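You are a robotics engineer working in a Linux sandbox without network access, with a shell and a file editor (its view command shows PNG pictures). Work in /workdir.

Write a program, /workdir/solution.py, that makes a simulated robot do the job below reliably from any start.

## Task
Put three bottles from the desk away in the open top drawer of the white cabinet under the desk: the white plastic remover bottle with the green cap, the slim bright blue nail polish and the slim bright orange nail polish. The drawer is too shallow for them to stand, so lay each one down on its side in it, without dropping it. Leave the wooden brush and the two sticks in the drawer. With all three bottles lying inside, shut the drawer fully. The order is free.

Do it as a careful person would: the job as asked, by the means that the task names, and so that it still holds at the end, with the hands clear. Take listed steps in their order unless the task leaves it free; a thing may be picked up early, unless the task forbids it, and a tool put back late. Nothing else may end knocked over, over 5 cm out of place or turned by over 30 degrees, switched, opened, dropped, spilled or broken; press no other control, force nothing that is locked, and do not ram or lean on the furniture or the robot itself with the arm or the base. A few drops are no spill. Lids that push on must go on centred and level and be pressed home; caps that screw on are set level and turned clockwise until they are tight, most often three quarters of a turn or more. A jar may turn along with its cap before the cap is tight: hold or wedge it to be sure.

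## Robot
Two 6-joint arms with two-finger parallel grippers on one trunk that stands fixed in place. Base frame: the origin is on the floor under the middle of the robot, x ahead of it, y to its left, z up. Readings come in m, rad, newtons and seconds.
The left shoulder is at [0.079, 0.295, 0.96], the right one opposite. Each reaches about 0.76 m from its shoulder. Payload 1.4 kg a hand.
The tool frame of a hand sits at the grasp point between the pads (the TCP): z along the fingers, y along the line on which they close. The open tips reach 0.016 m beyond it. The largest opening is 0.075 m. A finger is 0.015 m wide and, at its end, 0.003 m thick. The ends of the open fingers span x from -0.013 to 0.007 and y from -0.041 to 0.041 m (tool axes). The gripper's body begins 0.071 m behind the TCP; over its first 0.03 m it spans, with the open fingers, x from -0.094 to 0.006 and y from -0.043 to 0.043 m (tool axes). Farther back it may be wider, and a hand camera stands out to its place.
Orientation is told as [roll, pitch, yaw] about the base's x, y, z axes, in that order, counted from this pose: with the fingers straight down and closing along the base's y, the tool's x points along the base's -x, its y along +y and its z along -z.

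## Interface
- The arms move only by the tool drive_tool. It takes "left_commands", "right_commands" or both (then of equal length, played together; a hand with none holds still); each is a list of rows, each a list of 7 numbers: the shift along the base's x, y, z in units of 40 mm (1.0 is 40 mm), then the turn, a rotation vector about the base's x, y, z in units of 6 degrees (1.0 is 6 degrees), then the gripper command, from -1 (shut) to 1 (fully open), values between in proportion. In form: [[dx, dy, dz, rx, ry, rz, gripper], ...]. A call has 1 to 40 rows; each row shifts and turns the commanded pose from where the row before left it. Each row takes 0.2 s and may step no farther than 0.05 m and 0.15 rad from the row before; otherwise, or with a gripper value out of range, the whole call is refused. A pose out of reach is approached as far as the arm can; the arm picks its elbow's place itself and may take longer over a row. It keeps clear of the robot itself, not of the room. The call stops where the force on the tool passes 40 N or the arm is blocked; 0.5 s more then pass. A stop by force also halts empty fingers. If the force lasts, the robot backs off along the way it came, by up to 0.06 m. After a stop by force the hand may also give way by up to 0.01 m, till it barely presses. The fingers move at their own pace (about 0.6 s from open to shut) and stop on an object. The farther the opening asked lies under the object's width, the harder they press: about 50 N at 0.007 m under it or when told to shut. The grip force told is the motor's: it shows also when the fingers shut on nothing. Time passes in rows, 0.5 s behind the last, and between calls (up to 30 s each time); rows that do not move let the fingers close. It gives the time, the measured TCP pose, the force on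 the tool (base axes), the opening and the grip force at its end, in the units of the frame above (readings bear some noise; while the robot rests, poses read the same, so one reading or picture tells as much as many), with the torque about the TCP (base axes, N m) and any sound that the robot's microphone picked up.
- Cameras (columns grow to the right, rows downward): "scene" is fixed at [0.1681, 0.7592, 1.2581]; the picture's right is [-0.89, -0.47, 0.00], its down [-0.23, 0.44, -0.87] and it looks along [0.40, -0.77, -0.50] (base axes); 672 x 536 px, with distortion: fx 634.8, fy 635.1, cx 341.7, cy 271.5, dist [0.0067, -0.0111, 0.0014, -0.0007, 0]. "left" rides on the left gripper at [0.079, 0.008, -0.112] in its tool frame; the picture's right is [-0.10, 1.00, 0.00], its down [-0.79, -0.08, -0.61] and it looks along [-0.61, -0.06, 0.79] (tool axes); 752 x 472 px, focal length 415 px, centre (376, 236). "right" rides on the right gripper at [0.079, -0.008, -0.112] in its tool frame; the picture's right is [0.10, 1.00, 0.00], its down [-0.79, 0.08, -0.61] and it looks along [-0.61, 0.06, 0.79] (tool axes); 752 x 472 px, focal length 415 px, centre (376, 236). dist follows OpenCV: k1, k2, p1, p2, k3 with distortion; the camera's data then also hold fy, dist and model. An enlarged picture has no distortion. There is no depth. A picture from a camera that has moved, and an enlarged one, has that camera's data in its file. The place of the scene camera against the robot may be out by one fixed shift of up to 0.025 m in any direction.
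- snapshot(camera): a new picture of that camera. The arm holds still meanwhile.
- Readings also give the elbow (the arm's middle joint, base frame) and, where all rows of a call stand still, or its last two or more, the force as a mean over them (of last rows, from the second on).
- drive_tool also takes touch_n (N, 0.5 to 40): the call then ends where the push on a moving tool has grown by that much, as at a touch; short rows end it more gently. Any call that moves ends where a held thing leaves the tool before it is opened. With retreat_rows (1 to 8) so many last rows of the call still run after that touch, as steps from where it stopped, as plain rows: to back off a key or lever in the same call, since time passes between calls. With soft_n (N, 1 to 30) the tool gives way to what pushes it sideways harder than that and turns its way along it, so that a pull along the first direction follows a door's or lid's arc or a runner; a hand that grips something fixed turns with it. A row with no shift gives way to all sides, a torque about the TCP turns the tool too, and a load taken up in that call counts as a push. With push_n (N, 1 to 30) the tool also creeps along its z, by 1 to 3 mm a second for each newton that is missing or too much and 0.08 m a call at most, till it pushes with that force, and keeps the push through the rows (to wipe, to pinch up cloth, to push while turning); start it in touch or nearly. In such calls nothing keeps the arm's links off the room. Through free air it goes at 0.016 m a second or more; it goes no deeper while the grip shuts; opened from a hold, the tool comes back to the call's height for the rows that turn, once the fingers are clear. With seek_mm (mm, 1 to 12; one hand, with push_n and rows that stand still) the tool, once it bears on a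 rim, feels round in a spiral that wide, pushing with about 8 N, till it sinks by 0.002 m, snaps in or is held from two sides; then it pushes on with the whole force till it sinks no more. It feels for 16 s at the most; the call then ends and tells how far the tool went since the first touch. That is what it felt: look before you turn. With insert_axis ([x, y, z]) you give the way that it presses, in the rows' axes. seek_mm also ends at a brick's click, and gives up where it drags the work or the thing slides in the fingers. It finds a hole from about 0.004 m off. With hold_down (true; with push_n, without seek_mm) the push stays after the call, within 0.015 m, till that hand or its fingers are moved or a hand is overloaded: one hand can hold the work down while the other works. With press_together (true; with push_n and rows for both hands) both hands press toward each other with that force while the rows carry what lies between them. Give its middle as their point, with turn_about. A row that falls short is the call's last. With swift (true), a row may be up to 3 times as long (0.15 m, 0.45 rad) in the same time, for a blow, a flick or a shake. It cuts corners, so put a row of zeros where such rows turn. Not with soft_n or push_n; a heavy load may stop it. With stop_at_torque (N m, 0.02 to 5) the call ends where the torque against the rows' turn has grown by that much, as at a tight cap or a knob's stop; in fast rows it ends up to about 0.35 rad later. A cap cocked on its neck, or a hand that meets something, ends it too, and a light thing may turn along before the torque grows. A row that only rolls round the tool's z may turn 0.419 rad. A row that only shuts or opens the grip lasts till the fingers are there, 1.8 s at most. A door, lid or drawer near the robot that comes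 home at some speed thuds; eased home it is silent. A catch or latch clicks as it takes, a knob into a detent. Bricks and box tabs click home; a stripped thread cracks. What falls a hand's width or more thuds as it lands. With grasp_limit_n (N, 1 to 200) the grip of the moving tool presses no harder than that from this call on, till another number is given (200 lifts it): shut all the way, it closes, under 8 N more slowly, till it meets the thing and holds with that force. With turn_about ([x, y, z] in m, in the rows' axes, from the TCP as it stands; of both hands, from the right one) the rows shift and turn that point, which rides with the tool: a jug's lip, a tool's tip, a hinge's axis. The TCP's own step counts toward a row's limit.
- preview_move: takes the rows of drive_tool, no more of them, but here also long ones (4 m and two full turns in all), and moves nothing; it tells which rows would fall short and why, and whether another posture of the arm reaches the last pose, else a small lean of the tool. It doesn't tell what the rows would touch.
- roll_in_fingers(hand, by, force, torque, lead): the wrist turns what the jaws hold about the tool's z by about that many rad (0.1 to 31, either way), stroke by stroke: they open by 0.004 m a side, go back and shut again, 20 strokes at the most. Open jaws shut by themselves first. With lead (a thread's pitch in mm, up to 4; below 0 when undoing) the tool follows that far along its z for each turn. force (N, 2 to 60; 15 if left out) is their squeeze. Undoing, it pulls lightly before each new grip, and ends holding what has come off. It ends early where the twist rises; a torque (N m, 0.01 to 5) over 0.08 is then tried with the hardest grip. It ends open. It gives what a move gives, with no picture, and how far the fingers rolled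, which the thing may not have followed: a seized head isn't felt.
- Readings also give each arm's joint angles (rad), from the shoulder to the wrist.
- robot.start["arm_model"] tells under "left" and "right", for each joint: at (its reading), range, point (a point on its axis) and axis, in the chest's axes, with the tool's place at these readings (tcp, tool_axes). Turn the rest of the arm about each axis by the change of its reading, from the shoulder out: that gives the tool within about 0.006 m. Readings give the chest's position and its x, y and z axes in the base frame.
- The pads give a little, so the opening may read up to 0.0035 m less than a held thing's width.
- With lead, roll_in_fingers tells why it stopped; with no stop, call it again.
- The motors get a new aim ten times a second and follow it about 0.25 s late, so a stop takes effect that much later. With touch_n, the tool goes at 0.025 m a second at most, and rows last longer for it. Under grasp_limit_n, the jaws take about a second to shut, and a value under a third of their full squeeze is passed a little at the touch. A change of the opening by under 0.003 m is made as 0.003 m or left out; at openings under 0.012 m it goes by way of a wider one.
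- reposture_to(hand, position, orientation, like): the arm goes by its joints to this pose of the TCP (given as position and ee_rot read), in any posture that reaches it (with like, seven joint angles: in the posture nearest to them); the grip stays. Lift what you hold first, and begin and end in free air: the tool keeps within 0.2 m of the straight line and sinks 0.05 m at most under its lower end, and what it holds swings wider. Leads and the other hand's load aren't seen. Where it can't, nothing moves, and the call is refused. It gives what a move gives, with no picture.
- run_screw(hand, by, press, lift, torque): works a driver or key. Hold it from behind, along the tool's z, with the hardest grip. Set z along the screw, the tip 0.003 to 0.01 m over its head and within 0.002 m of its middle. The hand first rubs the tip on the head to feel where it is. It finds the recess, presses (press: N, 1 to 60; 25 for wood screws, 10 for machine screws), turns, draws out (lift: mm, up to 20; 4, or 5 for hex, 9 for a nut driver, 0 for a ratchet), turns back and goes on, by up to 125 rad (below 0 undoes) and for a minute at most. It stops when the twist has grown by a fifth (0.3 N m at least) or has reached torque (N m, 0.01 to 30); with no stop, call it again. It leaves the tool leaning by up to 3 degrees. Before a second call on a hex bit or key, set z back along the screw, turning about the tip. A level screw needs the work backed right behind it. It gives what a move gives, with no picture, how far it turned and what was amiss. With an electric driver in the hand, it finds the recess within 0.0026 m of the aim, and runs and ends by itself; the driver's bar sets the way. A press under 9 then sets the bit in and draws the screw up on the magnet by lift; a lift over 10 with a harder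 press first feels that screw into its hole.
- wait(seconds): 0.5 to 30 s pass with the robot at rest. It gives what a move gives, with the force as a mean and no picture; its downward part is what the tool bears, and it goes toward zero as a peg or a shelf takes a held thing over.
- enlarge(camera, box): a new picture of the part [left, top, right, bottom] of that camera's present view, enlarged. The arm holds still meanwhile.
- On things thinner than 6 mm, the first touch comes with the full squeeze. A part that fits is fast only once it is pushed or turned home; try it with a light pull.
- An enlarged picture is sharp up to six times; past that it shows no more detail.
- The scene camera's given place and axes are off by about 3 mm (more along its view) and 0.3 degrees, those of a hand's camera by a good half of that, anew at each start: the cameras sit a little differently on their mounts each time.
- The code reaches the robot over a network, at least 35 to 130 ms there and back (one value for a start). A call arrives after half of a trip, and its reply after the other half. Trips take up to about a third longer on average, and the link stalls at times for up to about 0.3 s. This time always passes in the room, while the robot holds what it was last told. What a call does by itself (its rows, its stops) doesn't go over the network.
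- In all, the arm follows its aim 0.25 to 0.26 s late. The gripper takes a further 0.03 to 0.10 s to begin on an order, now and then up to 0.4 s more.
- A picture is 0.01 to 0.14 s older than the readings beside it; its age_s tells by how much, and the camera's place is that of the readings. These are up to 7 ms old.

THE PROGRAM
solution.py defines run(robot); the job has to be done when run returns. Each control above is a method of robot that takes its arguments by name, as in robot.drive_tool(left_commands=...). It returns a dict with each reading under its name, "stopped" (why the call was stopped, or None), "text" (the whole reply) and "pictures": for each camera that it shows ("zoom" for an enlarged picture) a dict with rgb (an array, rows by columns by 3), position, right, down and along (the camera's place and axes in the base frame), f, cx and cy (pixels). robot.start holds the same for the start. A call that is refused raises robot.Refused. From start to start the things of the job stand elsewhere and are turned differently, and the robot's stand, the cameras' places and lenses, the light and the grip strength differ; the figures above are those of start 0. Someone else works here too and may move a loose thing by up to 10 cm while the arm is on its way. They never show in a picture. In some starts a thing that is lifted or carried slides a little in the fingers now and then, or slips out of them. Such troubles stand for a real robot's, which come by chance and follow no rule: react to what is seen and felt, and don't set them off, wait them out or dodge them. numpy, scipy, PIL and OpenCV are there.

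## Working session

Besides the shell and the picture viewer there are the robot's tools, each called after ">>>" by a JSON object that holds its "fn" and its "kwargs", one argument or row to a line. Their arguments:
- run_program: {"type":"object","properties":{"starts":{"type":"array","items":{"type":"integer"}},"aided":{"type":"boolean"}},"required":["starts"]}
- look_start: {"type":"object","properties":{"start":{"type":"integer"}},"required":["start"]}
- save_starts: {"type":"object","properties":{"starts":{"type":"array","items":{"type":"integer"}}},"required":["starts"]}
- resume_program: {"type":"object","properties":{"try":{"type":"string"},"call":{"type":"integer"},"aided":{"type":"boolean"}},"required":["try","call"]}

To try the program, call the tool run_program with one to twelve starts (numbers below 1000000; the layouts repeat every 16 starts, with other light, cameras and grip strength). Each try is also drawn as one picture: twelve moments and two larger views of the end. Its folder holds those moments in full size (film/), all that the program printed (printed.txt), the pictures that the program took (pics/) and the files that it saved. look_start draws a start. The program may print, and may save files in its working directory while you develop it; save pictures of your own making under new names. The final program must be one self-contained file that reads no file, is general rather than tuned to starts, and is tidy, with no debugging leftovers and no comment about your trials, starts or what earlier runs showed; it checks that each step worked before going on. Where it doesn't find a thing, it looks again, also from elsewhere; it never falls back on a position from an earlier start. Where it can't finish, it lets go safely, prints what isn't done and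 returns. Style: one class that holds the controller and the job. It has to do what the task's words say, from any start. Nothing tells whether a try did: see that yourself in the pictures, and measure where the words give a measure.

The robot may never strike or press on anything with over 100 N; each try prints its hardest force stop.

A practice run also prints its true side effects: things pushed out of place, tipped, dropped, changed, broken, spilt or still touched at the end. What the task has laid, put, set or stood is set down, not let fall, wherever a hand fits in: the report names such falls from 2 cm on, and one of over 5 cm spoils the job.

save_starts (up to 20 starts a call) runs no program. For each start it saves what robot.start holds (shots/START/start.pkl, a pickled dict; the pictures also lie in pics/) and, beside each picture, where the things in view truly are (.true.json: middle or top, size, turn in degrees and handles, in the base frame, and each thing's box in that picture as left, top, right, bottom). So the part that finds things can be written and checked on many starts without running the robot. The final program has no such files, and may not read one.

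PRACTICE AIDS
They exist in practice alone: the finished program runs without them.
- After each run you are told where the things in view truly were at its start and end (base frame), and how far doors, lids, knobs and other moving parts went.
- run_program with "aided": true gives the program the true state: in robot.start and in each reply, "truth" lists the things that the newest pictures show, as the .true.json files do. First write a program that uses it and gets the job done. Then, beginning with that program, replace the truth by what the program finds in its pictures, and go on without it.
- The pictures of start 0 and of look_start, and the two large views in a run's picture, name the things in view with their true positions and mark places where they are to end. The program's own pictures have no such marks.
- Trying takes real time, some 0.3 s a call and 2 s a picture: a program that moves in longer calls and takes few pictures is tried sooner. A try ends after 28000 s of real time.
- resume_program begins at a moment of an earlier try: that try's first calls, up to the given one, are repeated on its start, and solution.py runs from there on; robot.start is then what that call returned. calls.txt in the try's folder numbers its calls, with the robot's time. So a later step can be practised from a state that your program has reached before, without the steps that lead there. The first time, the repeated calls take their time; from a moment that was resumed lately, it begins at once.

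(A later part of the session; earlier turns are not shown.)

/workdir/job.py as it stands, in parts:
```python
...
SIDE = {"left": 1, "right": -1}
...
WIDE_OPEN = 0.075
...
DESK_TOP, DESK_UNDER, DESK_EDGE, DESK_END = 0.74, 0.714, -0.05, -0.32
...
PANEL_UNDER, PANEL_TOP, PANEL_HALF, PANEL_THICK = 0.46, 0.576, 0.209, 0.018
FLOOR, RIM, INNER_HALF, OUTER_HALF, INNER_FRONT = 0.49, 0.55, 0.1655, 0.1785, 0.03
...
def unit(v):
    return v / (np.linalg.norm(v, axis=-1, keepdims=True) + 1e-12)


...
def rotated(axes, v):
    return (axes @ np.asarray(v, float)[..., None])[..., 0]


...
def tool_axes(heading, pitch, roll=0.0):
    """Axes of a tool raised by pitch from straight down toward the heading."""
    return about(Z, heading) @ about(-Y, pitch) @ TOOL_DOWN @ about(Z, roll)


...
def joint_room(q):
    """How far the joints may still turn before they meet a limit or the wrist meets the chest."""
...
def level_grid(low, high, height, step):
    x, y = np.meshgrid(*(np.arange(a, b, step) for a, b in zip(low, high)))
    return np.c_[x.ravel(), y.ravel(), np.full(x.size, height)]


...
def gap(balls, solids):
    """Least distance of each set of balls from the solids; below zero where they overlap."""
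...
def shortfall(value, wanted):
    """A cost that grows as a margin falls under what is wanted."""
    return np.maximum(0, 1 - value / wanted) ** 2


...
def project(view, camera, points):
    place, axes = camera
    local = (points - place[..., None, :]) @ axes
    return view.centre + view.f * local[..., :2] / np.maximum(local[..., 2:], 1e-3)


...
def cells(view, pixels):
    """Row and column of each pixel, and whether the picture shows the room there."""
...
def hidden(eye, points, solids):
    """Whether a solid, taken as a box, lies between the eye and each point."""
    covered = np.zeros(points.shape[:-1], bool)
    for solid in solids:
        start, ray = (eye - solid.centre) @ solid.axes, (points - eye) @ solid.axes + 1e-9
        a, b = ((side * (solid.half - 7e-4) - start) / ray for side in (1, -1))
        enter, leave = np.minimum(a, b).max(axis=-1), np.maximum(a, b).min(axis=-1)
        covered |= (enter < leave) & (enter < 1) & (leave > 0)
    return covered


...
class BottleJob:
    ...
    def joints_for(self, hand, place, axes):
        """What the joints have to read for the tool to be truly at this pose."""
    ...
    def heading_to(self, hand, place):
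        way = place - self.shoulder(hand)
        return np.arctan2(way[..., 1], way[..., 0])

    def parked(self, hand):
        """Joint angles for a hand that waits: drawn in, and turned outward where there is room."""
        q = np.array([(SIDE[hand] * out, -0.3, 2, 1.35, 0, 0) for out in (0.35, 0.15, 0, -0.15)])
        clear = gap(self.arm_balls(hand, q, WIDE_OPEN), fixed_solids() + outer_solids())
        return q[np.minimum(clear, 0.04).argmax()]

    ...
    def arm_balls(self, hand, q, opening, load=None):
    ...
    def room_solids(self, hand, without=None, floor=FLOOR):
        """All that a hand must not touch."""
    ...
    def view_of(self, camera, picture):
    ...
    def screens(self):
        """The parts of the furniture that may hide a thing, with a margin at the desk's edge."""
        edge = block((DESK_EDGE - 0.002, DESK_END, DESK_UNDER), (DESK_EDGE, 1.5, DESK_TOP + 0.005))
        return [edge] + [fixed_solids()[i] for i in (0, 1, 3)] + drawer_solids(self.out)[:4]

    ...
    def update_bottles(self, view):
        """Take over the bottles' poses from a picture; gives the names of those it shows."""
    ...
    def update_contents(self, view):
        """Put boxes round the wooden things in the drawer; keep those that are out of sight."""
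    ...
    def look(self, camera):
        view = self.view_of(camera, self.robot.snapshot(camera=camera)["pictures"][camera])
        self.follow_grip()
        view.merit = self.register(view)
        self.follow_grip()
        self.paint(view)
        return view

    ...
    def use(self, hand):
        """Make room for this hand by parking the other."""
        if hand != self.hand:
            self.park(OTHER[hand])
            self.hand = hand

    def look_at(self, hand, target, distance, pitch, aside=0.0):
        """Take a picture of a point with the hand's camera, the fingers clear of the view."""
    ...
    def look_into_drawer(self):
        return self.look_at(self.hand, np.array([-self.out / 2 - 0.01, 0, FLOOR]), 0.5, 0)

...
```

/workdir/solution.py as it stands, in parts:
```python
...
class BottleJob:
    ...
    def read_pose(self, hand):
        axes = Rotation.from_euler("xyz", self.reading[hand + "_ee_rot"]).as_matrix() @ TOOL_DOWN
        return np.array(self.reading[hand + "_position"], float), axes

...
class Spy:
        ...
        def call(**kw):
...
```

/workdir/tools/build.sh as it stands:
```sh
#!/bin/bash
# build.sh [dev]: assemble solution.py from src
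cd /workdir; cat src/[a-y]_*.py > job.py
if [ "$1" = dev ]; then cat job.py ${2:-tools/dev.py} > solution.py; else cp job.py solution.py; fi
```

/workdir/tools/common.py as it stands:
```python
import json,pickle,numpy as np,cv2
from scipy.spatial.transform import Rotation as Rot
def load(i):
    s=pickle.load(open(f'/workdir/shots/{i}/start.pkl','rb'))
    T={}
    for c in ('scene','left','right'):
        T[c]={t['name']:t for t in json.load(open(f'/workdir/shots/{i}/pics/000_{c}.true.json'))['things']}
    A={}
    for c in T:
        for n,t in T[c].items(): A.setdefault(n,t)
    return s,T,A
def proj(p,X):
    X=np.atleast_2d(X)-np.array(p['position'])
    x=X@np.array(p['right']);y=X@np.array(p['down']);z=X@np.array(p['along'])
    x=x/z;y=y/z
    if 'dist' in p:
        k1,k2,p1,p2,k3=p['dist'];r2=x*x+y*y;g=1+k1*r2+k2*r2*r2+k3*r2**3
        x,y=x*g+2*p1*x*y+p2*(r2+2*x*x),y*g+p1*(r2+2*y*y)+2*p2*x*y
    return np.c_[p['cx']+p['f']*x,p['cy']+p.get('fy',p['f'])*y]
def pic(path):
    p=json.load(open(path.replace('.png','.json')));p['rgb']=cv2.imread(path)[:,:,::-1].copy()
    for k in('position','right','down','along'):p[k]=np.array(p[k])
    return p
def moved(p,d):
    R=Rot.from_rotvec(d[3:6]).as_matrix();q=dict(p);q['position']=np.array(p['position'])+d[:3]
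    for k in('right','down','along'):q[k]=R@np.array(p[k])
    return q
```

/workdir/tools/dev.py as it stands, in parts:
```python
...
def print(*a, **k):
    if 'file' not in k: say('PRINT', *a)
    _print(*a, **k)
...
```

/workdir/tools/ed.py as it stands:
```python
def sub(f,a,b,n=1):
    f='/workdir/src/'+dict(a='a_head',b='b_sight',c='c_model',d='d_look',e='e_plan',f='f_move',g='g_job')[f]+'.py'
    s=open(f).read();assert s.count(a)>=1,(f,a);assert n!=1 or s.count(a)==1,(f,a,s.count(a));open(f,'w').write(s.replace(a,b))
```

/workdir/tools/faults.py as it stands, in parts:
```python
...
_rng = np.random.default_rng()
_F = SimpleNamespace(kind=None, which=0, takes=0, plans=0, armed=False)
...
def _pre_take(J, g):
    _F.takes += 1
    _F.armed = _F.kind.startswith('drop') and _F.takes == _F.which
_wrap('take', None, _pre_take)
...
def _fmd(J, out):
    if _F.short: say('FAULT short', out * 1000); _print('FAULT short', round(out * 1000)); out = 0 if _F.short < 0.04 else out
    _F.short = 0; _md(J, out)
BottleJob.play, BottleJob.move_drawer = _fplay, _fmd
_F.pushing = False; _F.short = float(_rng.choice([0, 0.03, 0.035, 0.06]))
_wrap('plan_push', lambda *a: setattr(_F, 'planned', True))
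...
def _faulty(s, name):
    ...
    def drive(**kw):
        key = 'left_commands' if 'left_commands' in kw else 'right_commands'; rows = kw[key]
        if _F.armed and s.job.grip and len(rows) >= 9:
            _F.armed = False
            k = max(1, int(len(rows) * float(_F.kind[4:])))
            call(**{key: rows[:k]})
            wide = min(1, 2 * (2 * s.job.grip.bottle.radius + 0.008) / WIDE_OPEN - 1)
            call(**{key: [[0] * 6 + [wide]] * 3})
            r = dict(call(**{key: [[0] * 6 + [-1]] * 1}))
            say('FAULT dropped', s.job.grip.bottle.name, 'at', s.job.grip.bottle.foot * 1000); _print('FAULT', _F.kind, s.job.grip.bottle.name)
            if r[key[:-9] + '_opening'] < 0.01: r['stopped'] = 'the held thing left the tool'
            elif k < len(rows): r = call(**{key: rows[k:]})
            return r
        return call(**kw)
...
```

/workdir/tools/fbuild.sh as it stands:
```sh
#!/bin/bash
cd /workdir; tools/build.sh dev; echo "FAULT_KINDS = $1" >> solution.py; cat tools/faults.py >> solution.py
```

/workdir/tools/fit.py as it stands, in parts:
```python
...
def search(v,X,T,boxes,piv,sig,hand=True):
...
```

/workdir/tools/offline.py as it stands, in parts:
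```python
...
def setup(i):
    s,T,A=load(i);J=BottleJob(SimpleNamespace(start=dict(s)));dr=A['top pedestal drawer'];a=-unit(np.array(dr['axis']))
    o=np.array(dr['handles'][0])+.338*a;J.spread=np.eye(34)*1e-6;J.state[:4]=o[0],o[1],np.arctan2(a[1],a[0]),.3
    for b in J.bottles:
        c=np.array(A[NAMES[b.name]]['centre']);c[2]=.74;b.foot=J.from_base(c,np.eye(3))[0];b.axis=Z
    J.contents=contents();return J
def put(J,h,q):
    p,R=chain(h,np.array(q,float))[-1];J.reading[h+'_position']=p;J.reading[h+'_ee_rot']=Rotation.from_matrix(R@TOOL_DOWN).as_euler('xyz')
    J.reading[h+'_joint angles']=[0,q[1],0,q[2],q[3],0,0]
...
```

View /workdir/view/a.png

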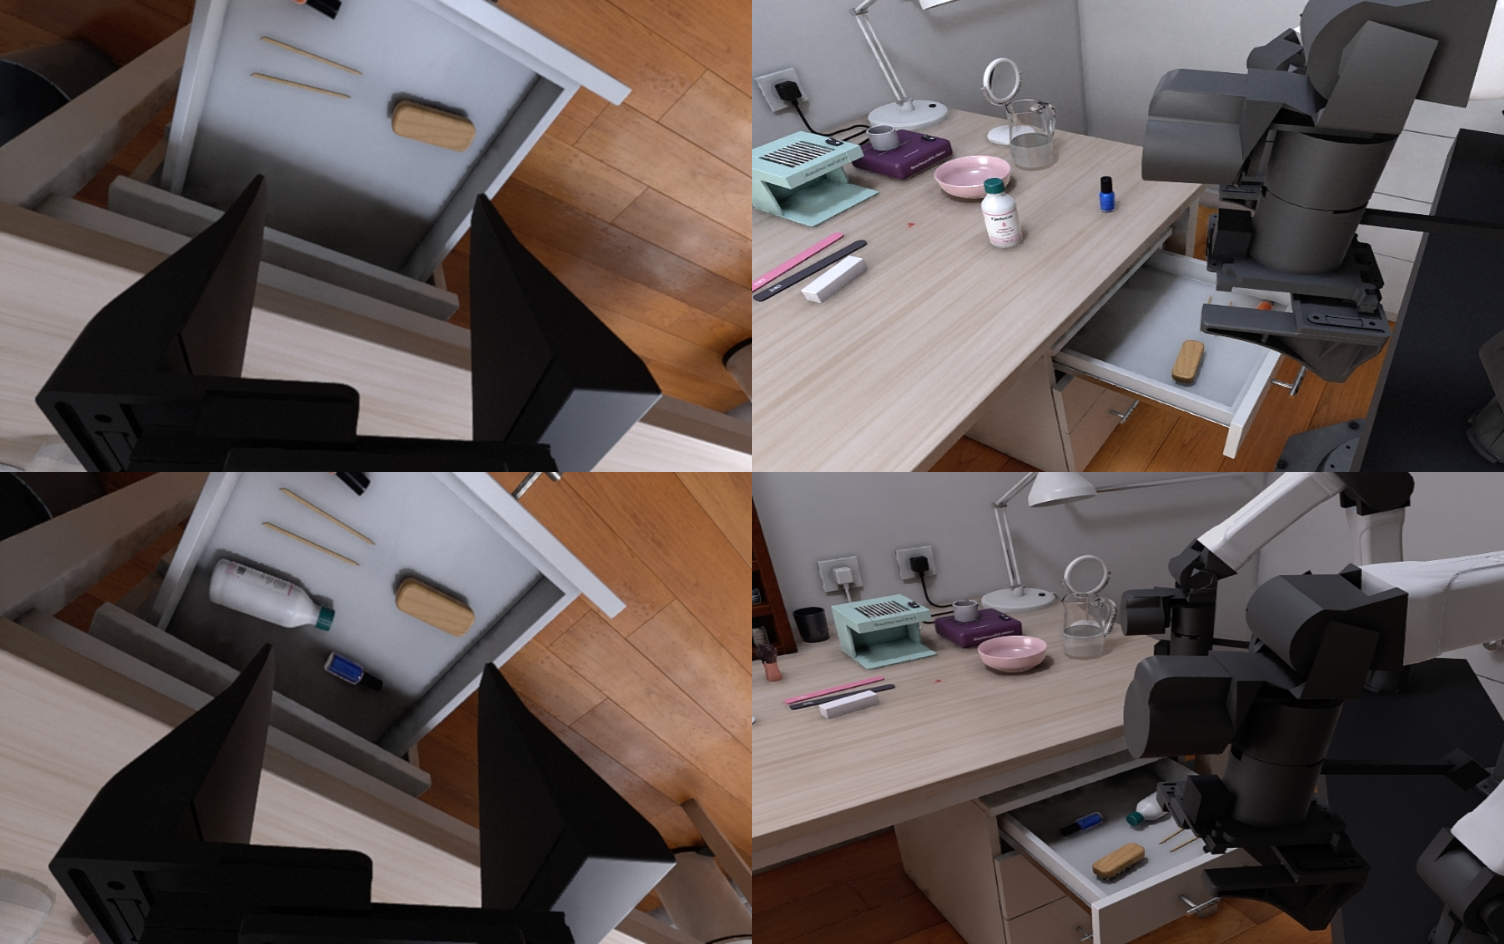

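```bash
cd /workdir/tools; cat > /tmp/e.py <<'EOF'
from ed import sub
sub('f', """    def look_at(self, hand, target, distance, pitch, aside=0.0):
        \"\"\"Take a picture of a point with the hand's camera, the fingers clear of the view.\"\"\"
        offset, lens = self.mounts[hand]
        sight = lens @ unit(np.array([0, -0.33, 1]))
        swing, tilt, scale = (a.ravel() for a in np.meshgrid(
            np.linspace(-0.6, 0.6, 9), np.linspace(-0.3, 0.3, 5), (0.85, 1, 1.15)))
        axes = tool_axes(self.heading_to(hand, target) / 2 + aside + swing, pitch + tilt)
        place = target - rotated(axes, offset + distance * scale[:, None] * sight)
        q = self.joints_for(hand, place, axes)
        clear = gap(self.arm_balls(hand, q, WIDE_OPEN), self.room_solids(hand))
        cost = (swing ** 2 + 3 * tilt ** 2 + 2 * np.abs(scale - 1) + 5 * shortfall(clear, 0.06)
                + shortfall(joint_room(q), 0.25))
""", """    def look_at(self, hand, points, distance, pitch, aside=0.0):
        \"\"\"Take a picture with the hand's camera that shows the points, clear of the fingers.\"\"\"
        (offset, lens), blank = self.mounts[hand], self.blanks[hand]
        points = np.reshape(points, (-1, 3))
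        target = points.mean(axis=0)
        swing, tilt, scale, high = (a.ravel() for a in np.meshgrid(
            np.linspace(-0.6, 0.6, 9), np.linspace(-0.3, 0.3, 5), (0.85, 1, 1.15),
            (0.33, 0.26, 0.19, 0.12)))
        sight = unit(Z - high[:, None] * Y) @ lens.T
        axes = tool_axes(self.heading_to(hand, target) / 2 + aside + swing, pitch + tilt)
        place = target - rotated(axes, offset + distance * scale[:, None] * sight)
        pixels = project(blank, (place + rotated(axes, offset), axes @ lens), points)
        shown = (cells(blank, pixels)[2] & (pixels[..., 1] > 25)).mean(axis=-1)
        q = self.joints_for(hand, place, axes)
        clear = gap(self.arm_balls(hand, q, WIDE_OPEN), self.room_solids(hand))
        cost = (swing ** 2 + 3 * tilt ** 2 + 2 * np.abs(scale - 1) - high - 4 * shown
                + 5 * shortfall(clear, 0.06) + shortfall(joint_room(q), 0.25))
""")
sub('c', """        self.whites = {}
""", """        self.blanks = {hand: self.view_of(hand, robot.start["pictures"][hand]) for hand in SIDE}
        self.whites = {}
""")
sub('g', """        return self.look_at(self.hand, np.array([-self.out / 2 - 0.01, 0, FLOOR]), 0.5, 0)
""", """        floor = level_grid((INNER_FRONT - self.out + 0.01, -0.15), (-0.02, 0.151), FLOOR, 0.02)
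        return self.look_at(self.hand, floor, 0.5, 0)
""")
sub('g', """    def survey(self, hand):
        \"\"\"Look into the drawer and over the desk, and search on for any bottle not seen.\"\"\"
        self.use(hand)
        middle = np.array([-self.out / 2 - 0.01, 0, FLOOR])
        places = [(middle, 0.5, 0, 0)]
        places += [(np.array([0.06, y, DESK_TOP + 0.03]), 0.36, 0.45, aside)
                   for y, aside in ((0, 0), (0.15, 0.4), (-0.15, -0.4), (0, 0.7), (0, -0.7))]
        places += [(middle + [0.12, y, 0], 0.4, 0.35, 0) for y in (0.08, -0.08)]
        missing = {bottle.name for bottle in self.bottles}
        for i, place in enumerate(places):
            view = self.look_at(hand, *place)
            views = [view] if view else []
            if i < 2:
                views.insert(0, self.look("scene"))
            for view in views:
                missing -= self.update_bottles(view)
                if view.camera == hand:
                    self.update_contents(view)
            if not missing:
                return
""", """    def search(self, hand, missing):
        \"\"\"Pictures of the drawer, of where each missing bottle last was, then of other places.\"\"\"
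        overview = self.look_into_drawer()
        yield [self.look("scene"), overview]
        for bottle in self.bottles:
            if bottle.name in missing and bottle.foot is not None:
                middle = bottle.foot + bottle.axis * bottle.length / 2
                yield [self.look_at(hand, middle, 0.38, 0.45 if middle[0] > -0.1 else 0)]
        for y, aside in ((0, 0), (0.15, 0.4), (-0.15, -0.4), (0, 0.7), (0, -0.7)):
            view = self.look_at(hand, [0.06, y, DESK_TOP + 0.03], 0.36, 0.45, aside)
            yield [view] if aside else [self.look("scene"), view]
        for x, pitch in ((-0.04, 0.35), (0.08 - self.out, 0)):
            for y in (0.08, -0.08):
                yield [self.look_at(hand, [x, y, FLOOR], 0.4, pitch)]

    def survey(self, hand):
        \"\"\"Take pictures till every bottle has been seen; forget those that are nowhere.\"\"\"
        self.use(hand)
        missing = {bottle.name for bottle in self.bottles}
        for views in self.search(hand, missing):
            for view in filter(None, views):
                missing -= self.update_bottles(view)
                if view.camera == hand:
                    self.update_contents(view)
            if not missing:
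                return
""")
sub('g', "self.look_at(self.hand, np.array([-self.out, 0, PANEL_TOP]), 0.3, pitch)", "self.look_at(self.hand, [-self.out, 0, PANEL_TOP], 0.3, pitch)")
EOF
PYTHONPATH=. python /tmp/e.py; ./build.sh dev; awk 'length>100 {print FILENAME":"FNR": "length": "$0}' ../src/*.py; cat > cover.py <<'EOF'
from offline import *
for i in map(int,sys.argv[1:]):
    J=setup(i);o=[]
    for h in SIDE:put(J,h,J.parked(h))
    for h in SIDE:
        J.hand=h;got=[]
        J.travel=lambda hand,p,R,t:got.append((p,R));J.look=lambda hand:True
        J.look_into_drawer();p,R=got[-1];off,lens=J.mounts[h];cam=(p+R@off,R@lens)
        fl=level_grid((INNER_FRONT-.3+.01,-.15),(-.02,.151),FLOOR,.02);s=cells(J.blanks[h],project(J.blanks[h],cam,fl))[2]&~hidden(cam[0],fl,J.screens())
        n=len(got)
        for t,d,pt in (([-.22,-.1,.5],.38,0),([-.22,.1,.5],.38,0),([-.06,.1,.5],.38,.45),([-.06,-.1,.5],.38,.45),([0,-.04,.78],.38,.45),([.12,.2,.8],.38,.45),([-.22,.08,.49],.4,0)):
            o.append('+' if J.look_at(h,t,d,pt) else '-')
        o.append(f' {h[0]} cover {s.mean():.2f} front {s[fl[:,0]<-.19].mean():.2f} at {(p*1000).round()} hd {np.degrees(np.arctan2(-R[1,0],-R[0,0])):.0f} |')
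    print(i,''.join(o))
EOF
python cover.py 0 1 2 3 4 5 6 8 9 10 12 13
```

```text
0 +++++++ l cover 0.95 front 0.92 at [-261.   37.  837.] hd -13 |+++++++ r cover 0.88 front 0.75 at [-277.  -74.  825.] hd 24 |
1 +++++++ l cover 0.87 front 0.75 at [-279.   71.  823.] hd -23 |+++++++ r cover 0.90 front 0.72 at [-303.  -69.  817.] hd 21 |
2 +++++++ l cover 0.90 front 0.72 at [-304.   66.  817.] hd -19 |+++++++ r cover 0.95 front 0.89 at [-259.  -43.  840.] hd 16 |
3 +++++++ l cover 0.94 front 0.89 at [-260.   43.  837.] hd -16 |+++++++ r cover 0.86 front 0.75 at [-281.  -70.  825.] hd 23 |
4 +++++++ l cover 0.90 front 0.73 at [-310.   55.  816.] hd -15 |+++++++ r cover 0.90 front 0.72 at [-308.  -61.  817.] hd 17 |
5 +++++++ l cover 0.90 front 0.73 at [-310.   54.  816.] hd -15 |+++++++ r cover 0.95 front 0.89 at [-257. -104.  824.] hd 38 |
6 +++++++ l cover 0.90 front 0.72 at [-305.   65.  816.] hd -19 |+++++++ r cover 0.90 front 0.72 at [-307.  -59.  817.] hd 16 |
8 +++++++ l cover 0.87 front 0.73 at [-274.   80.  823.] hd -27 |+++++++ r cover 0.87 front 0.75 at [-282.  -64.  825.] hd 20 |
9 +++++++ l cover 0.94 front 0.91 at [-261.   39.  837.] hd -14 |+++++++ r cover 0.91 front 0.72 at [-302.  -72.  818.] hd 21 |
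10 +++++++ l cover 0.90 front 0.72 at [-305.   64.  816.] hd -19 |+++++++ r cover 0.90 front 0.73 at [-307.  -60.  817.] hd 16 |
12 +++++++ l cover 0.95 front 0.89 at [-258.   45.  837.] hd -17 |+++++-+ r cover 0.89 front 0.69 at [-298.  -80.  817.] hd 24 |
13 +++++++ l cover 0.95 front 0.92 at [-262.   37.  838.] hd -13 |+++++++ r cover 0.90 front 0.72 at [-306.  -67.  817.] hd 19 |
```

```bash
cd /workdir/tools; cat > /tmp/e.py <<'EOF'
from ed import sub
sub('f', """        pixels = project(blank, (place + rotated(axes, offset), axes @ lens), points)
        shown = (cells(blank, pixels)[2] & (pixels[..., 1] > 25)).mean(axis=-1)
""", """        eye = place + rotated(axes, offset)
        pixels = project(blank, (eye, axes @ lens), points)
        shown = cells(blank, pixels)[2] & (pixels[..., 1] > 25)
        shown = (shown & ~hidden(eye[:, None], points, self.screens())).mean(axis=-1)
""")
sub('b', """    covered = np.zeros(points.shape[:-1], bool)
    for solid in solids:
        start, ray""", """    covered = np.zeros((points - eye).shape[:-1], bool)
    for solid in solids:
        start, ray""")
sub('g', """        floor = level_grid((INNER_FRONT - self.out + 0.01, -0.15), (-0.02, 0.151), FLOOR, 0.02)
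        return self.look_at(self.hand, floor, 0.5, 0)
""", """        beds = level_grid((INNER_FRONT - self.out + 0.02, -0.14), (-0.03, 0.15), FLOOR + 0.01, 0.02)
        return self.look_at(self.hand, beds, 0.5, 0)
""")
EOF
PYTHONPATH=. python /tmp/e.py; ./build.sh dev; awk 'length>100 {print FILENAME":"FNR": "length": "$0}' ../src/*.py; sed -i 's/level_grid((INNER_FRONT-.3+.01,-.15),(-.02,.151),FLOOR,.02)/level_grid((INNER_FRONT-.3+.02,-.14),(-.03,.15),FLOOR+.01,.02)/' cover.py; python cover.py 0 1 2 3 4 5 6 8 9 10 12 13
```

```text
0 +++++++ l cover 0.98 front 0.97 at [-261.   37.  847.] hd -13 |+++++++ r cover 0.97 front 1.00 at [-277.  -74.  835.] hd 24 |
1 +++++++ l cover 0.97 front 1.00 at [-267.    6.  847.] hd 3 |+++++++ r cover 0.99 front 0.98 at [-311.  -45.  827.] hd 12 |
2 +++++++ l cover 0.97 front 0.93 at [-256.   49.  848.] hd -19 |+++++++ r cover 0.98 front 1.00 at [-317.   -8.  829.] hd -1 |
3 +++++++ l cover 0.97 front 0.95 at [-260.   43.  847.] hd -16 |+++++++ r cover 0.98 front 0.93 at [-254.  -56.  849.] hd 23 |
4 +++++++ l cover 0.97 front 0.95 at [-261.   42.  847.] hd -15 |+++++++ r cover 0.98 front 1.00 at [-316.  -37.  827.] hd 9 |
5 +++++++ l cover 0.97 front 1.00 at [-319.    4.  826.] hd 2 |+++++++ r cover 0.97 front 0.93 at [-256.  -54.  849.] hd 21 |
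6 +++++++ l cover 0.99 front 0.98 at [-313.   42.  826.] hd -10 |+++++++ r cover 0.99 front 1.00 at [-314.  -35.  827.] hd 8 |
8 +++++++ l cover 0.97 front 0.93 at [-257.   48.  847.] hd -19 |+++++++ r cover 0.98 front 0.97 at [-262.  -35.  849.] hd 12 |
9 +++++++ l cover 0.98 front 1.00 at [-266.   22.  847.] hd -6 |+++++++ r cover 0.99 front 0.98 at [-311.  -48.  828.] hd 12 |
10 +++++++ l cover 0.99 front 0.98 at [-313.   40.  826.] hd -10 |+++++++ r cover 0.99 front 1.00 at [-314.  -36.  827.] hd 8 |
12 +++++++ l cover 0.98 front 0.98 at [-264.   29.  847.] hd -9 |+++++-+ r cover 0.98 front 0.97 at [-308.  -57.  827.] hd 16 |
13 +++++++ l cover 0.98 front 0.97 at [-262.   37.  848.] hd -13 |+++++++ r cover 0.98 front 0.98 at [-314.  -43.  827.] hd 11 |
```

```bash
cd /workdir/tools; python - <<'EOF'
p='/workdir/tools/faults.py';s=open(p).read()
s=s.replace("_F.armed = _F.kind.startswith('drop')","_F.armed = _F.kind.startswith(('drop', 'tip'))")
s=s.replace("""            k = max(1, int(len(rows) * float(_F.kind[4:])))
            call(**{key: rows[:k]})
""","""            if _F.kind == 'tip':
                k = 99; z = s.job.read_pose(key[:-9])[1][:, 2] * _rng.choice([-1, 1])
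                call(**{key: [[0, 0, 0.04, *z, -1]] * 7})
            else:
                k = max(1, int(len(rows) * float(_F.kind[4:])))
                call(**{key: rows[:k]})
""")
s=s.replace("wide = min(1, 2 * (2 * s.job.grip.bottle.radius + 0.008) / WIDE_OPEN - 1)","wide = 1 if _F.kind == 'tip' else min(1, 2 * (2 * s.job.grip.bottle.radius + 0.008) / WIDE_OPEN - 1)")
s=s.replace("""            r = dict(call(**{key: [[0] * 6 + [-1]] * 1}))
""","""            if _F.kind == 'tip': call(**{key: [[0, 0, 0.3, 0, 0, 0, 1]] * 3})
            r = dict(call(**{key: [[0] * 6 + [-1]] * 1}))
""")
s=s.replace("_F.short = float(_rng.choice([0, 0.03, 0.035, 0.06]))","_F.short = 0")
open(p,'w').write(s)
EOF
./fbuild.sh "['tip']"; cd ..; python -c "import ast;ast.parse(open('solution.py').read())"
```

```text
(no output)
```

>>> {"fn": "run_program", "kwargs": {
  "starts": [80,81,82,84,85,86,89,93]
}}

```text
start 80: the program ran to its end; ended at 446 s after 147 calls; force stops 0; side effects: none; picture: runs/026_start80/film.png
truly, at the start (base frame, m): tangerine nail polish middle [0.58, 0.135, 0.769], turned -90.0 degrees; top pedestal drawer inside top [0.543, 0.12, 0.49], turned -90.0 degrees; cobalt nail polish middle [0.63, 0.07, 0.769], turned -90.0 degrees; polish remover bottle middle [0.664, 0.224, 0.806], turned -57.0 degrees; top pedestal drawer middle [0.483, 0.12, 0.503], slid to 0.3 (shut 0.0, open 0.455); tangerine nail polish brush cap middle [0.58, 0.135, 0.783], turned -90.0 degrees; lid middle [0.664, 0.224, 0.867], turned -57.0 degrees; cobalt nail polish brush cap middle [0.63, 0.07, 0.783], turned -90.0 degrees
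truly, at the end (base frame, m): top pedestal drawer middle [0.783, 0.12, 0.503], slid to -0.0 (shut 0.0, open 0.455); top chest drawer middle [0.1, -0.692, 0.81], slid to -0.0 (shut 0.0, open 0.343)
truly, parts that move: top pedestal drawer slides from 0 (shut) to 455 (open) mm: 300 at the start, 0 to 300 on the way, -0 at the end; top chest drawer slides from 0 (shut) to 343 (open) mm: -0 at the start, -0 to -0 on the way, -0 at the end; magnifier lens turns from 0 (shut) to 80 (open) degrees: 0 at the start, 0 to 0 on the way, 0 at the end; shaker switch turns from -11 (shut) to 11 (open) degrees: -11 at the start, -11 to -11 on the way, -11 at the end; middle pedestal drawer slides from 0 (shut) to 455 (open) mm: 0 at the start, 0 to 0 on the way, 0 at the end; dryer switch turns from -11 (shut) to 11 (open) degrees: -11 at the start, -11 to -11 on the way, -11 at the end; dryer fan turns from 0 (shut) to 360 (open) degrees: 0 at the start, 0 to 0 on the way, 0 at the end
FAULT tip remover bottle
Trying again: the remover bottle slipped out of the fingers.

start 81: the program ran to its end; ended at 302 s after 64 calls; force stops 0; side effects: none; picture: runs/026_start81/film.png
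truly, at the start (base frame, m): tangerine nail polish middle [0.63, 0.085, 0.769], turned -90.0 degrees; top pedestal drawer inside top [0.593, 0.07, 0.49], turned -90.0 degrees; cobalt nail polish middle [0.68, 0.02, 0.769], turned -90.0 degrees; polish remover bottle middle [0.694, 0.183, 0.806], turned 9.0 degrees; top pedestal drawer middle [0.533, 0.07, 0.503], slid to 0.3 (shut 0.0, open 0.455); tangerine nail polish brush cap middle [0.63, 0.085, 0.783], turned -90.0 degrees; lid middle [0.694, 0.183, 0.867], turned 9.0 degrees; cobalt nail polish brush cap middle [0.68, 0.02, 0.783], turned -90.0 degrees
truly, at the end (base frame, m): tangerine nail polish middle [0.615, 0.021, 0.753], turned -12.0 degrees; top pedestal drawer inside top [0.593, 0.07, 0.49], turned -90.0 degrees; cobalt nail polish middle [0.68, 0.02, 0.769], turned -90.0 degrees; polish remover bottle middle [0.694, 0.183, 0.806], turned 9.0 degrees; top pedestal drawer middle [0.533, 0.07, 0.503], slid to 0.3 (shut 0.0, open 0.455); top chest drawer middle [0.15, -0.742, 0.81], slid to -0.0 (shut 0.0, open 0.343)
truly, parts that move: top pedestal drawer slides from 0 (shut) to 455 (open) mm: 300 at the start, 300 to 300 on the way, 300 at the end; top chest drawer slides from 0 (shut) to 343 (open) mm: -0 at the start, -0 to -0 on the way, -0 at the end
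FAULT tip orange nail polish
Trying again: the orange nail polish slipped out of the fingers.
Trying again: the orange nail polish is no longer where it was.
Trying again: the orange nail polish is no longer where it was.
Trying again: the orange nail polish is no longer where it was.
Trying again: the orange nail polish is no longer where it was.
Trying again: the orange nail polish is no longer where it was.
Giving up: the orange nail polish is no longer where it was.
Not done: the orange nail polish is not known to lie in the drawer.
Not done: the blue nail polish is not known to lie in the drawer.
Not done: the remover bottle is not known to lie in the drawer.
Not done: the drawer is not shut.

start 82: the program ran to its end; ended at 510 s after 164 calls; force stops 0; side effects: none; picture: runs/026_start82/film.png
truly, at the start (base frame, m): tangerine nail polish middle [0.63, -0.015, 0.769], turned -90.0 degrees; top pedestal drawer inside top [0.593, -0.03, 0.49], turned -90.0 degrees; cobalt nail polish middle [0.68, -0.08, 0.769], turned -90.0 degrees; polish remover bottle middle [0.628, 0.066, 0.806], turned -27.0 degrees; top pedestal drawer middle [0.533, -0.03, 0.503], slid to 0.3 (shut 0.0, open 0.455); lid middle [0.628, 0.066, 0.867], turned -27.0 degrees; tangerine nail polish brush cap middle [0.63, -0.015, 0.783], turned -90.0 degrees; cobalt nail polish brush cap middle [0.68, -0.08, 0.783], turned -90.0 degrees
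truly, at the end (base frame, m): tangerine nail polish middle [0.711, -0.102, 0.503], turned -6.0 degrees; polish remover bottle middle [0.89, -0.08, 0.514], turned -159.0 degrees; top pedestal drawer middle [0.833, -0.03, 0.503], slid to -0.0 (shut 0.0, open 0.455)
truly, parts that move: top pedestal drawer slides from 0 (shut) to 455 (open) mm: 300 at the start, -0 to 300 on the way, -0 at the end; middle pedestal drawer slides from 0 (shut) to 455 (open) mm: 0 at the start, 0 to 0 on the way, 0 at the end
FAULT tip orange nail polish
Trying again: the orange nail polish slipped out of the fingers.
Trying again: the orange nail polish is no longer where it was.
Trying again: the orange nail polish is no longer where it was.

start 84: the program ran to its end; ended at 451 s after 154 calls; force stops 0; side effects: none; picture: runs/026_start84/film.png
truly, at the start (base frame, m): tangerine nail polish middle [0.68, 0.035, 0.769], turned -90.0 degrees; top pedestal drawer inside top [0.643, 0.02, 0.49], turned -90.0 degrees; cobalt nail polish middle [0.73, -0.03, 0.769], turned -90.0 degrees; polish remover bottle middle [0.79, 0.092, 0.806], turned 143.0 degrees; top pedestal drawer middle [0.583, 0.02, 0.503], slid to 0.3 (shut 0.0, open 0.455); tangerine nail polish brush cap middle [0.68, 0.035, 0.783], turned -90.0 degrees
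truly, at the end (base frame, m): top pedestal drawer middle [0.883, 0.02, 0.503], slid to -0.0 (shut 0.0, open 0.455)
truly, parts that move: top pedestal drawer slides from 0 (shut) to 455 (open) mm: 300 at the start, -0 to 300 on the way, -0 at the end; magnifier lens turns from 0 (shut) to 80 (open) degrees: 0 at the start, 0 to 0 on the way, 0 at the end; middle pedestal drawer slides from 0 (shut) to 455 (open) mm: 0 at the start, 0 to 0 on the way, 0 at the end
FAULT tip blue nail polish
Trying again: the blue nail polish slipped out of the fingers.

start 85: the program ran to its end; ended at 450 s after 142 calls; force stops 0; side effects: none; picture: runs/026_start85/film.png
truly, at the start (base frame, m): tangerine nail polish middle [0.506, -0.315, 0.769], turned -135.0 degrees; top pedestal drawer inside top [0.469, -0.299, 0.49], turned -135.0 degrees; cobalt nail polish middle [0.495, -0.396, 0.769], turned -135.0 degrees; polish remover bottle middle [0.585, -0.276, 0.806], turned 124.0 degrees; top pedestal drawer middle [0.426, -0.256, 0.503], slid to 0.3 (shut 0.0, open 0.455); cobalt nail polish brush cap middle [0.495, -0.396, 0.783], turned -135.0 degrees; tangerine nail polish brush cap middle [0.506, -0.315, 0.783], turned -135.0 degrees; lid middle [0.585, -0.276, 0.867], turned 124.0 degrees
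truly, at the end (base frame, m): tangerine nail polish middle [0.478, -0.464, 0.503], turned -49.0 degrees; cobalt nail polish middle [0.554, -0.383, 0.503], turned -127.0 degrees; top pedestal drawer middle [0.638, -0.468, 0.503], slid to -0.0 (shut 0.0, open 0.455)
truly, parts that move: top pedestal drawer slides from 0 (shut) to 455 (open) mm: 300 at the start, 0 to 300 on the way, -0 at the end; middle pedestal drawer slides from 0 (shut) to 455 (open) mm: 0 at the start, 0 to 0 on the way, 0 at the end; magnifier lens turns from 0 (shut) to 80 (open) degrees: 0 at the start, 0 to 0 on the way, 0 at the end; shaker switch turns from -11 (shut) to 11 (open) degrees: -11 at the start, -11 to -11 on the way, -11 at the end
FAULT tip orange nail polish
Trying again: the orange nail polish slipped out of the fingers.

start 86: the program ran to its end; ended at 378 s after 104 calls; force stops 0; side effects: none; picture: runs/026_start86/film.png
truly, at the start (base frame, m): tangerine nail polish middle [0.63, -0.015, 0.769], turned -90.0 degrees; top pedestal drawer inside top [0.593, -0.03, 0.49], turned -90.0 degrees; cobalt nail polish middle [0.68, -0.08, 0.769], turned -90.0 degrees; polish remover bottle middle [0.773, -0.019, 0.806], turned -86.0 degrees; top pedestal drawer middle [0.533, -0.03, 0.503], slid to 0.3 (shut 0.0, open 0.455); tangerine nail polish brush cap middle [0.63, -0.015, 0.783], turned -90.0 degrees; cobalt nail polish brush cap middle [0.68, -0.08, 0.783], turned -90.0 degrees
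truly, at the end (base frame, m): tangerine nail polish middle [0.41, -0.138, 0.503], turned -1.0 degrees; top pedestal drawer inside top [0.593, -0.03, 0.49], turned -90.0 degrees; cobalt nail polish middle [0.402, -0.028, 0.503], turned -151.0 degrees; polish remover bottle middle [0.815, -0.056, 0.764], turned -170.0 degrees; top pedestal drawer middle [0.533, -0.03, 0.503], slid to 0.2995 (shut 0.0, open 0.455)
truly, parts that move: top pedestal drawer slides from 0 (shut) to 455 (open) mm: 300 at the start, 299.5 to 300 on the way, 299.5 at the end; magnifier lens turns from 0 (shut) to 80 (open) degrees: 0 at the start, 0 to 0 on the way, 0 at the end; shaker switch turns from -11 (shut) to 11 (open) degrees: -11 at the start, -11 to -11 on the way, -11 at the end; shaker cup slides from -8 (shut) to 8 (open) mm: 0 at the start, 0 to 0 on the way, 0 at the end; dryer switch turns from -11 (shut) to 11 (open) degrees: -11 at the start, -11 to -11 on the way, -11 at the end
FAULT tip remover bottle
Trying again: the remover bottle slipped out of the fingers.
Trying again: no bottle that is left can be seen and reached.
Trying again: no bottle that is left can be seen and reached.
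Trying again: no bottle that is left can be seen and reached.
Trying again: no bottle that is left can be seen and reached.
Trying again: no bottle that is left can be seen and reached.
Giving up: no bottle that is left can be seen and reached.
Not done: the remover bottle is not known to lie in the drawer.
Not done: the drawer is not shut.

start 89: the program ran to its end; ended at 452 s after 158 calls; force stops 0; side effects: none; picture: runs/026_start89/film.png
truly, at the start (base frame, m): tangerine nail polish middle [0.63, 0.085, 0.769], turned -90.0 degrees; top pedestal drawer inside top [0.593, 0.07, 0.49], turned -90.0 degrees; cobalt nail polish middle [0.68, 0.02, 0.769], turned -90.0 degrees; polish remover bottle middle [0.801, 0.108, 0.806], turned -106.0 degrees; top pedestal drawer middle [0.533, 0.07, 0.503], slid to 0.3 (shut 0.0, open 0.455); tangerine nail polish brush cap middle [0.63, 0.085, 0.783], turned -90.0 degrees; cobalt nail polish brush cap middle [0.68, 0.02, 0.783], turned -90.0 degrees
truly, at the end (base frame, m): top pedestal drawer middle [0.833, 0.07, 0.503], slid to -0.0 (shut 0.0, open 0.455); top chest drawer middle [0.15, -0.742, 0.81], slid to -0.0 (shut 0.0, open 0.343)
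truly, parts that move: top pedestal drawer slides from 0 (shut) to 455 (open) mm: 300 at the start, 0 to 300 on the way, -0 at the end; top chest drawer slides from 0 (shut) to 343 (open) mm: -0 at the start, -0 to -0 on the way, -0 at the end; magnifier lens turns from 0 (shut) to 80 (open) degrees: 0 at the start, 0 to 0 on the way, 0 at the end; middle pedestal drawer slides from 0 (shut) to 455 (open) mm: 0 at the start, 0 to 0 on the way, 0 at the end; shaker switch turns from -11 (shut) to 11 (open) degrees: -11 at the start, -11 to -11 on the way, -11 at the end; shaker cup slides from -8 (shut) to 8 (open) mm: 0 at the start, 0 to 0 on the way, 0 at the end; dryer switch turns from -11 (shut) to 11 (open) degrees: -11 at the start, -11 to -11 on the way, -11 at the end
FAULT tip remover bottle
Trying again: the remover bottle slipped out of the fingers.

start 93: the program ran to its end; ended at 432 s after 125 calls; force stops 0; side effects: none; picture: runs/026_start93/film.png
truly, at the start (base frame, m): tangerine nail polish middle [0.68, 0.085, 0.769], turned -90.0 degrees; top pedestal drawer inside top [0.643, 0.07, 0.49], turned -90.0 degrees; cobalt nail polish middle [0.73, 0.02, 0.769], turned -90.0 degrees; polish remover bottle middle [0.757, 0.298, 0.806], turned 133.0 degrees; top pedestal drawer middle [0.583, 0.07, 0.503], slid to 0.3 (shut 0.0, open 0.455); tangerine nail polish brush cap middle [0.68, 0.085, 0.783], turned -90.0 degrees; lid middle [0.757, 0.298, 0.867], turned 133.0 degrees
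truly, at the end (base frame, m): tangerine nail polish middle [0.461, 0.066, 0.503], turned -177.0 degrees; top pedestal drawer inside top [0.646, 0.07, 0.49], turned -90.0 degrees; cobalt nail polish middle [0.736, 0.085, 0.753], turned 171.0 degrees; polish remover bottle middle [0.613, 0.085, 0.514], turned -49.0 degrees; top pedestal drawer middle [0.585, 0.07, 0.503], slid to 0.2974 (shut 0.0, open 0.455); top chest drawer middle [0.2, -0.742, 0.81], slid to -0.0 (shut 0.0, open 0.343)
truly, parts that move: top pedestal drawer slides from 0 (shut) to 455 (open) mm: 300 at the start, 297.4 to 300 on the way, 297.4 at the end; top chest drawer slides from 0 (shut) to 343 (open) mm: -0 at the start, -0 to -0 on the way, -0 at the end; middle pedestal drawer slides from 0 (shut) to 455 (open) mm: 0 at the start, 0 to 0 on the way, 0 at the end; magnifier lens turns from 0 (shut) to 80 (open) degrees: 0 at the start, 0 to 0 on the way, 0 at the end; shaker switch turns from -11 (shut) to 11 (open) degrees: -11 at the start, -11 to -11 on the way, -11 at the end
FAULT tip blue nail polish
Trying again: the blue nail polish slipped out of the fingers.
Trying again: no bottle that is left can be seen and reached.
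Trying again: no bottle that is left can be seen and reached.
Trying again: no bottle that is left can be seen and reached.
Trying again: no bottle that is left can be seen and reached.
Trying again: no bottle that is left can be seen and reached.
Trying again: no bottle that is left can be seen and reached.
Giving up: no bottle that is left can be seen and reached.
Not done: the blue nail polish is not known to lie in the drawer.
Not done: the drawer is not shut.
```

```bash
cd /workdir; ls; ls src tools; wc -l src/*.py; ls runs | tail -30
```

```text
job.py
pics
runs
shots
solution.py
src
start0
tools
view
src:
a_head.py
b_sight.py
c_model.py
d_look.py
e_plan.py
f_move.py
g_job.py

tools:
armfit.py
armfit2.py
base.py
bb.py
bb.sh
bench.py
bench.sh
body.py
body2.py
bot.py
build.sh
cache.py
calib.py
campose.py
common.py
cover.py
dev.py
ed.py
errfit.py
errs.py
faults.py
fbuild.sh
fit.py
fric.py
full.py
grid.py
gripb.py
griptruth.py
held.py
hyst.py
init.py
jumps.py
kin.py
last.py
log.sh
mont.py
moved.py
multi.py
near.py
offline.py
probe.py
prof.py
push.py
rerun.py
rough.py
routes.py
see.py
show.py
shutb.py
sum.sh
track.py
vis.py
  265 src/a_head.py
  250 src/b_sight.py
  139 src/c_model.py
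  334 src/d_look.py
  138 src/e_plan.py
  173 src/f_move.py
  399 src/g_job.py
 1698 total
023_start49
023_start51
023_start52
023_start53
023_start54
023_start56
023_start57
023_start61
023_start63
024_start56
025_start320002
025_start54
025_start56
025_start64
025_start67
025_start69
025_start72
025_start74
025_start75
025_start76
025_start78
025_start88
026_start80
026_start81
026_start82
026_start84
026_start85
026_start86
026_start89
026_start93
```

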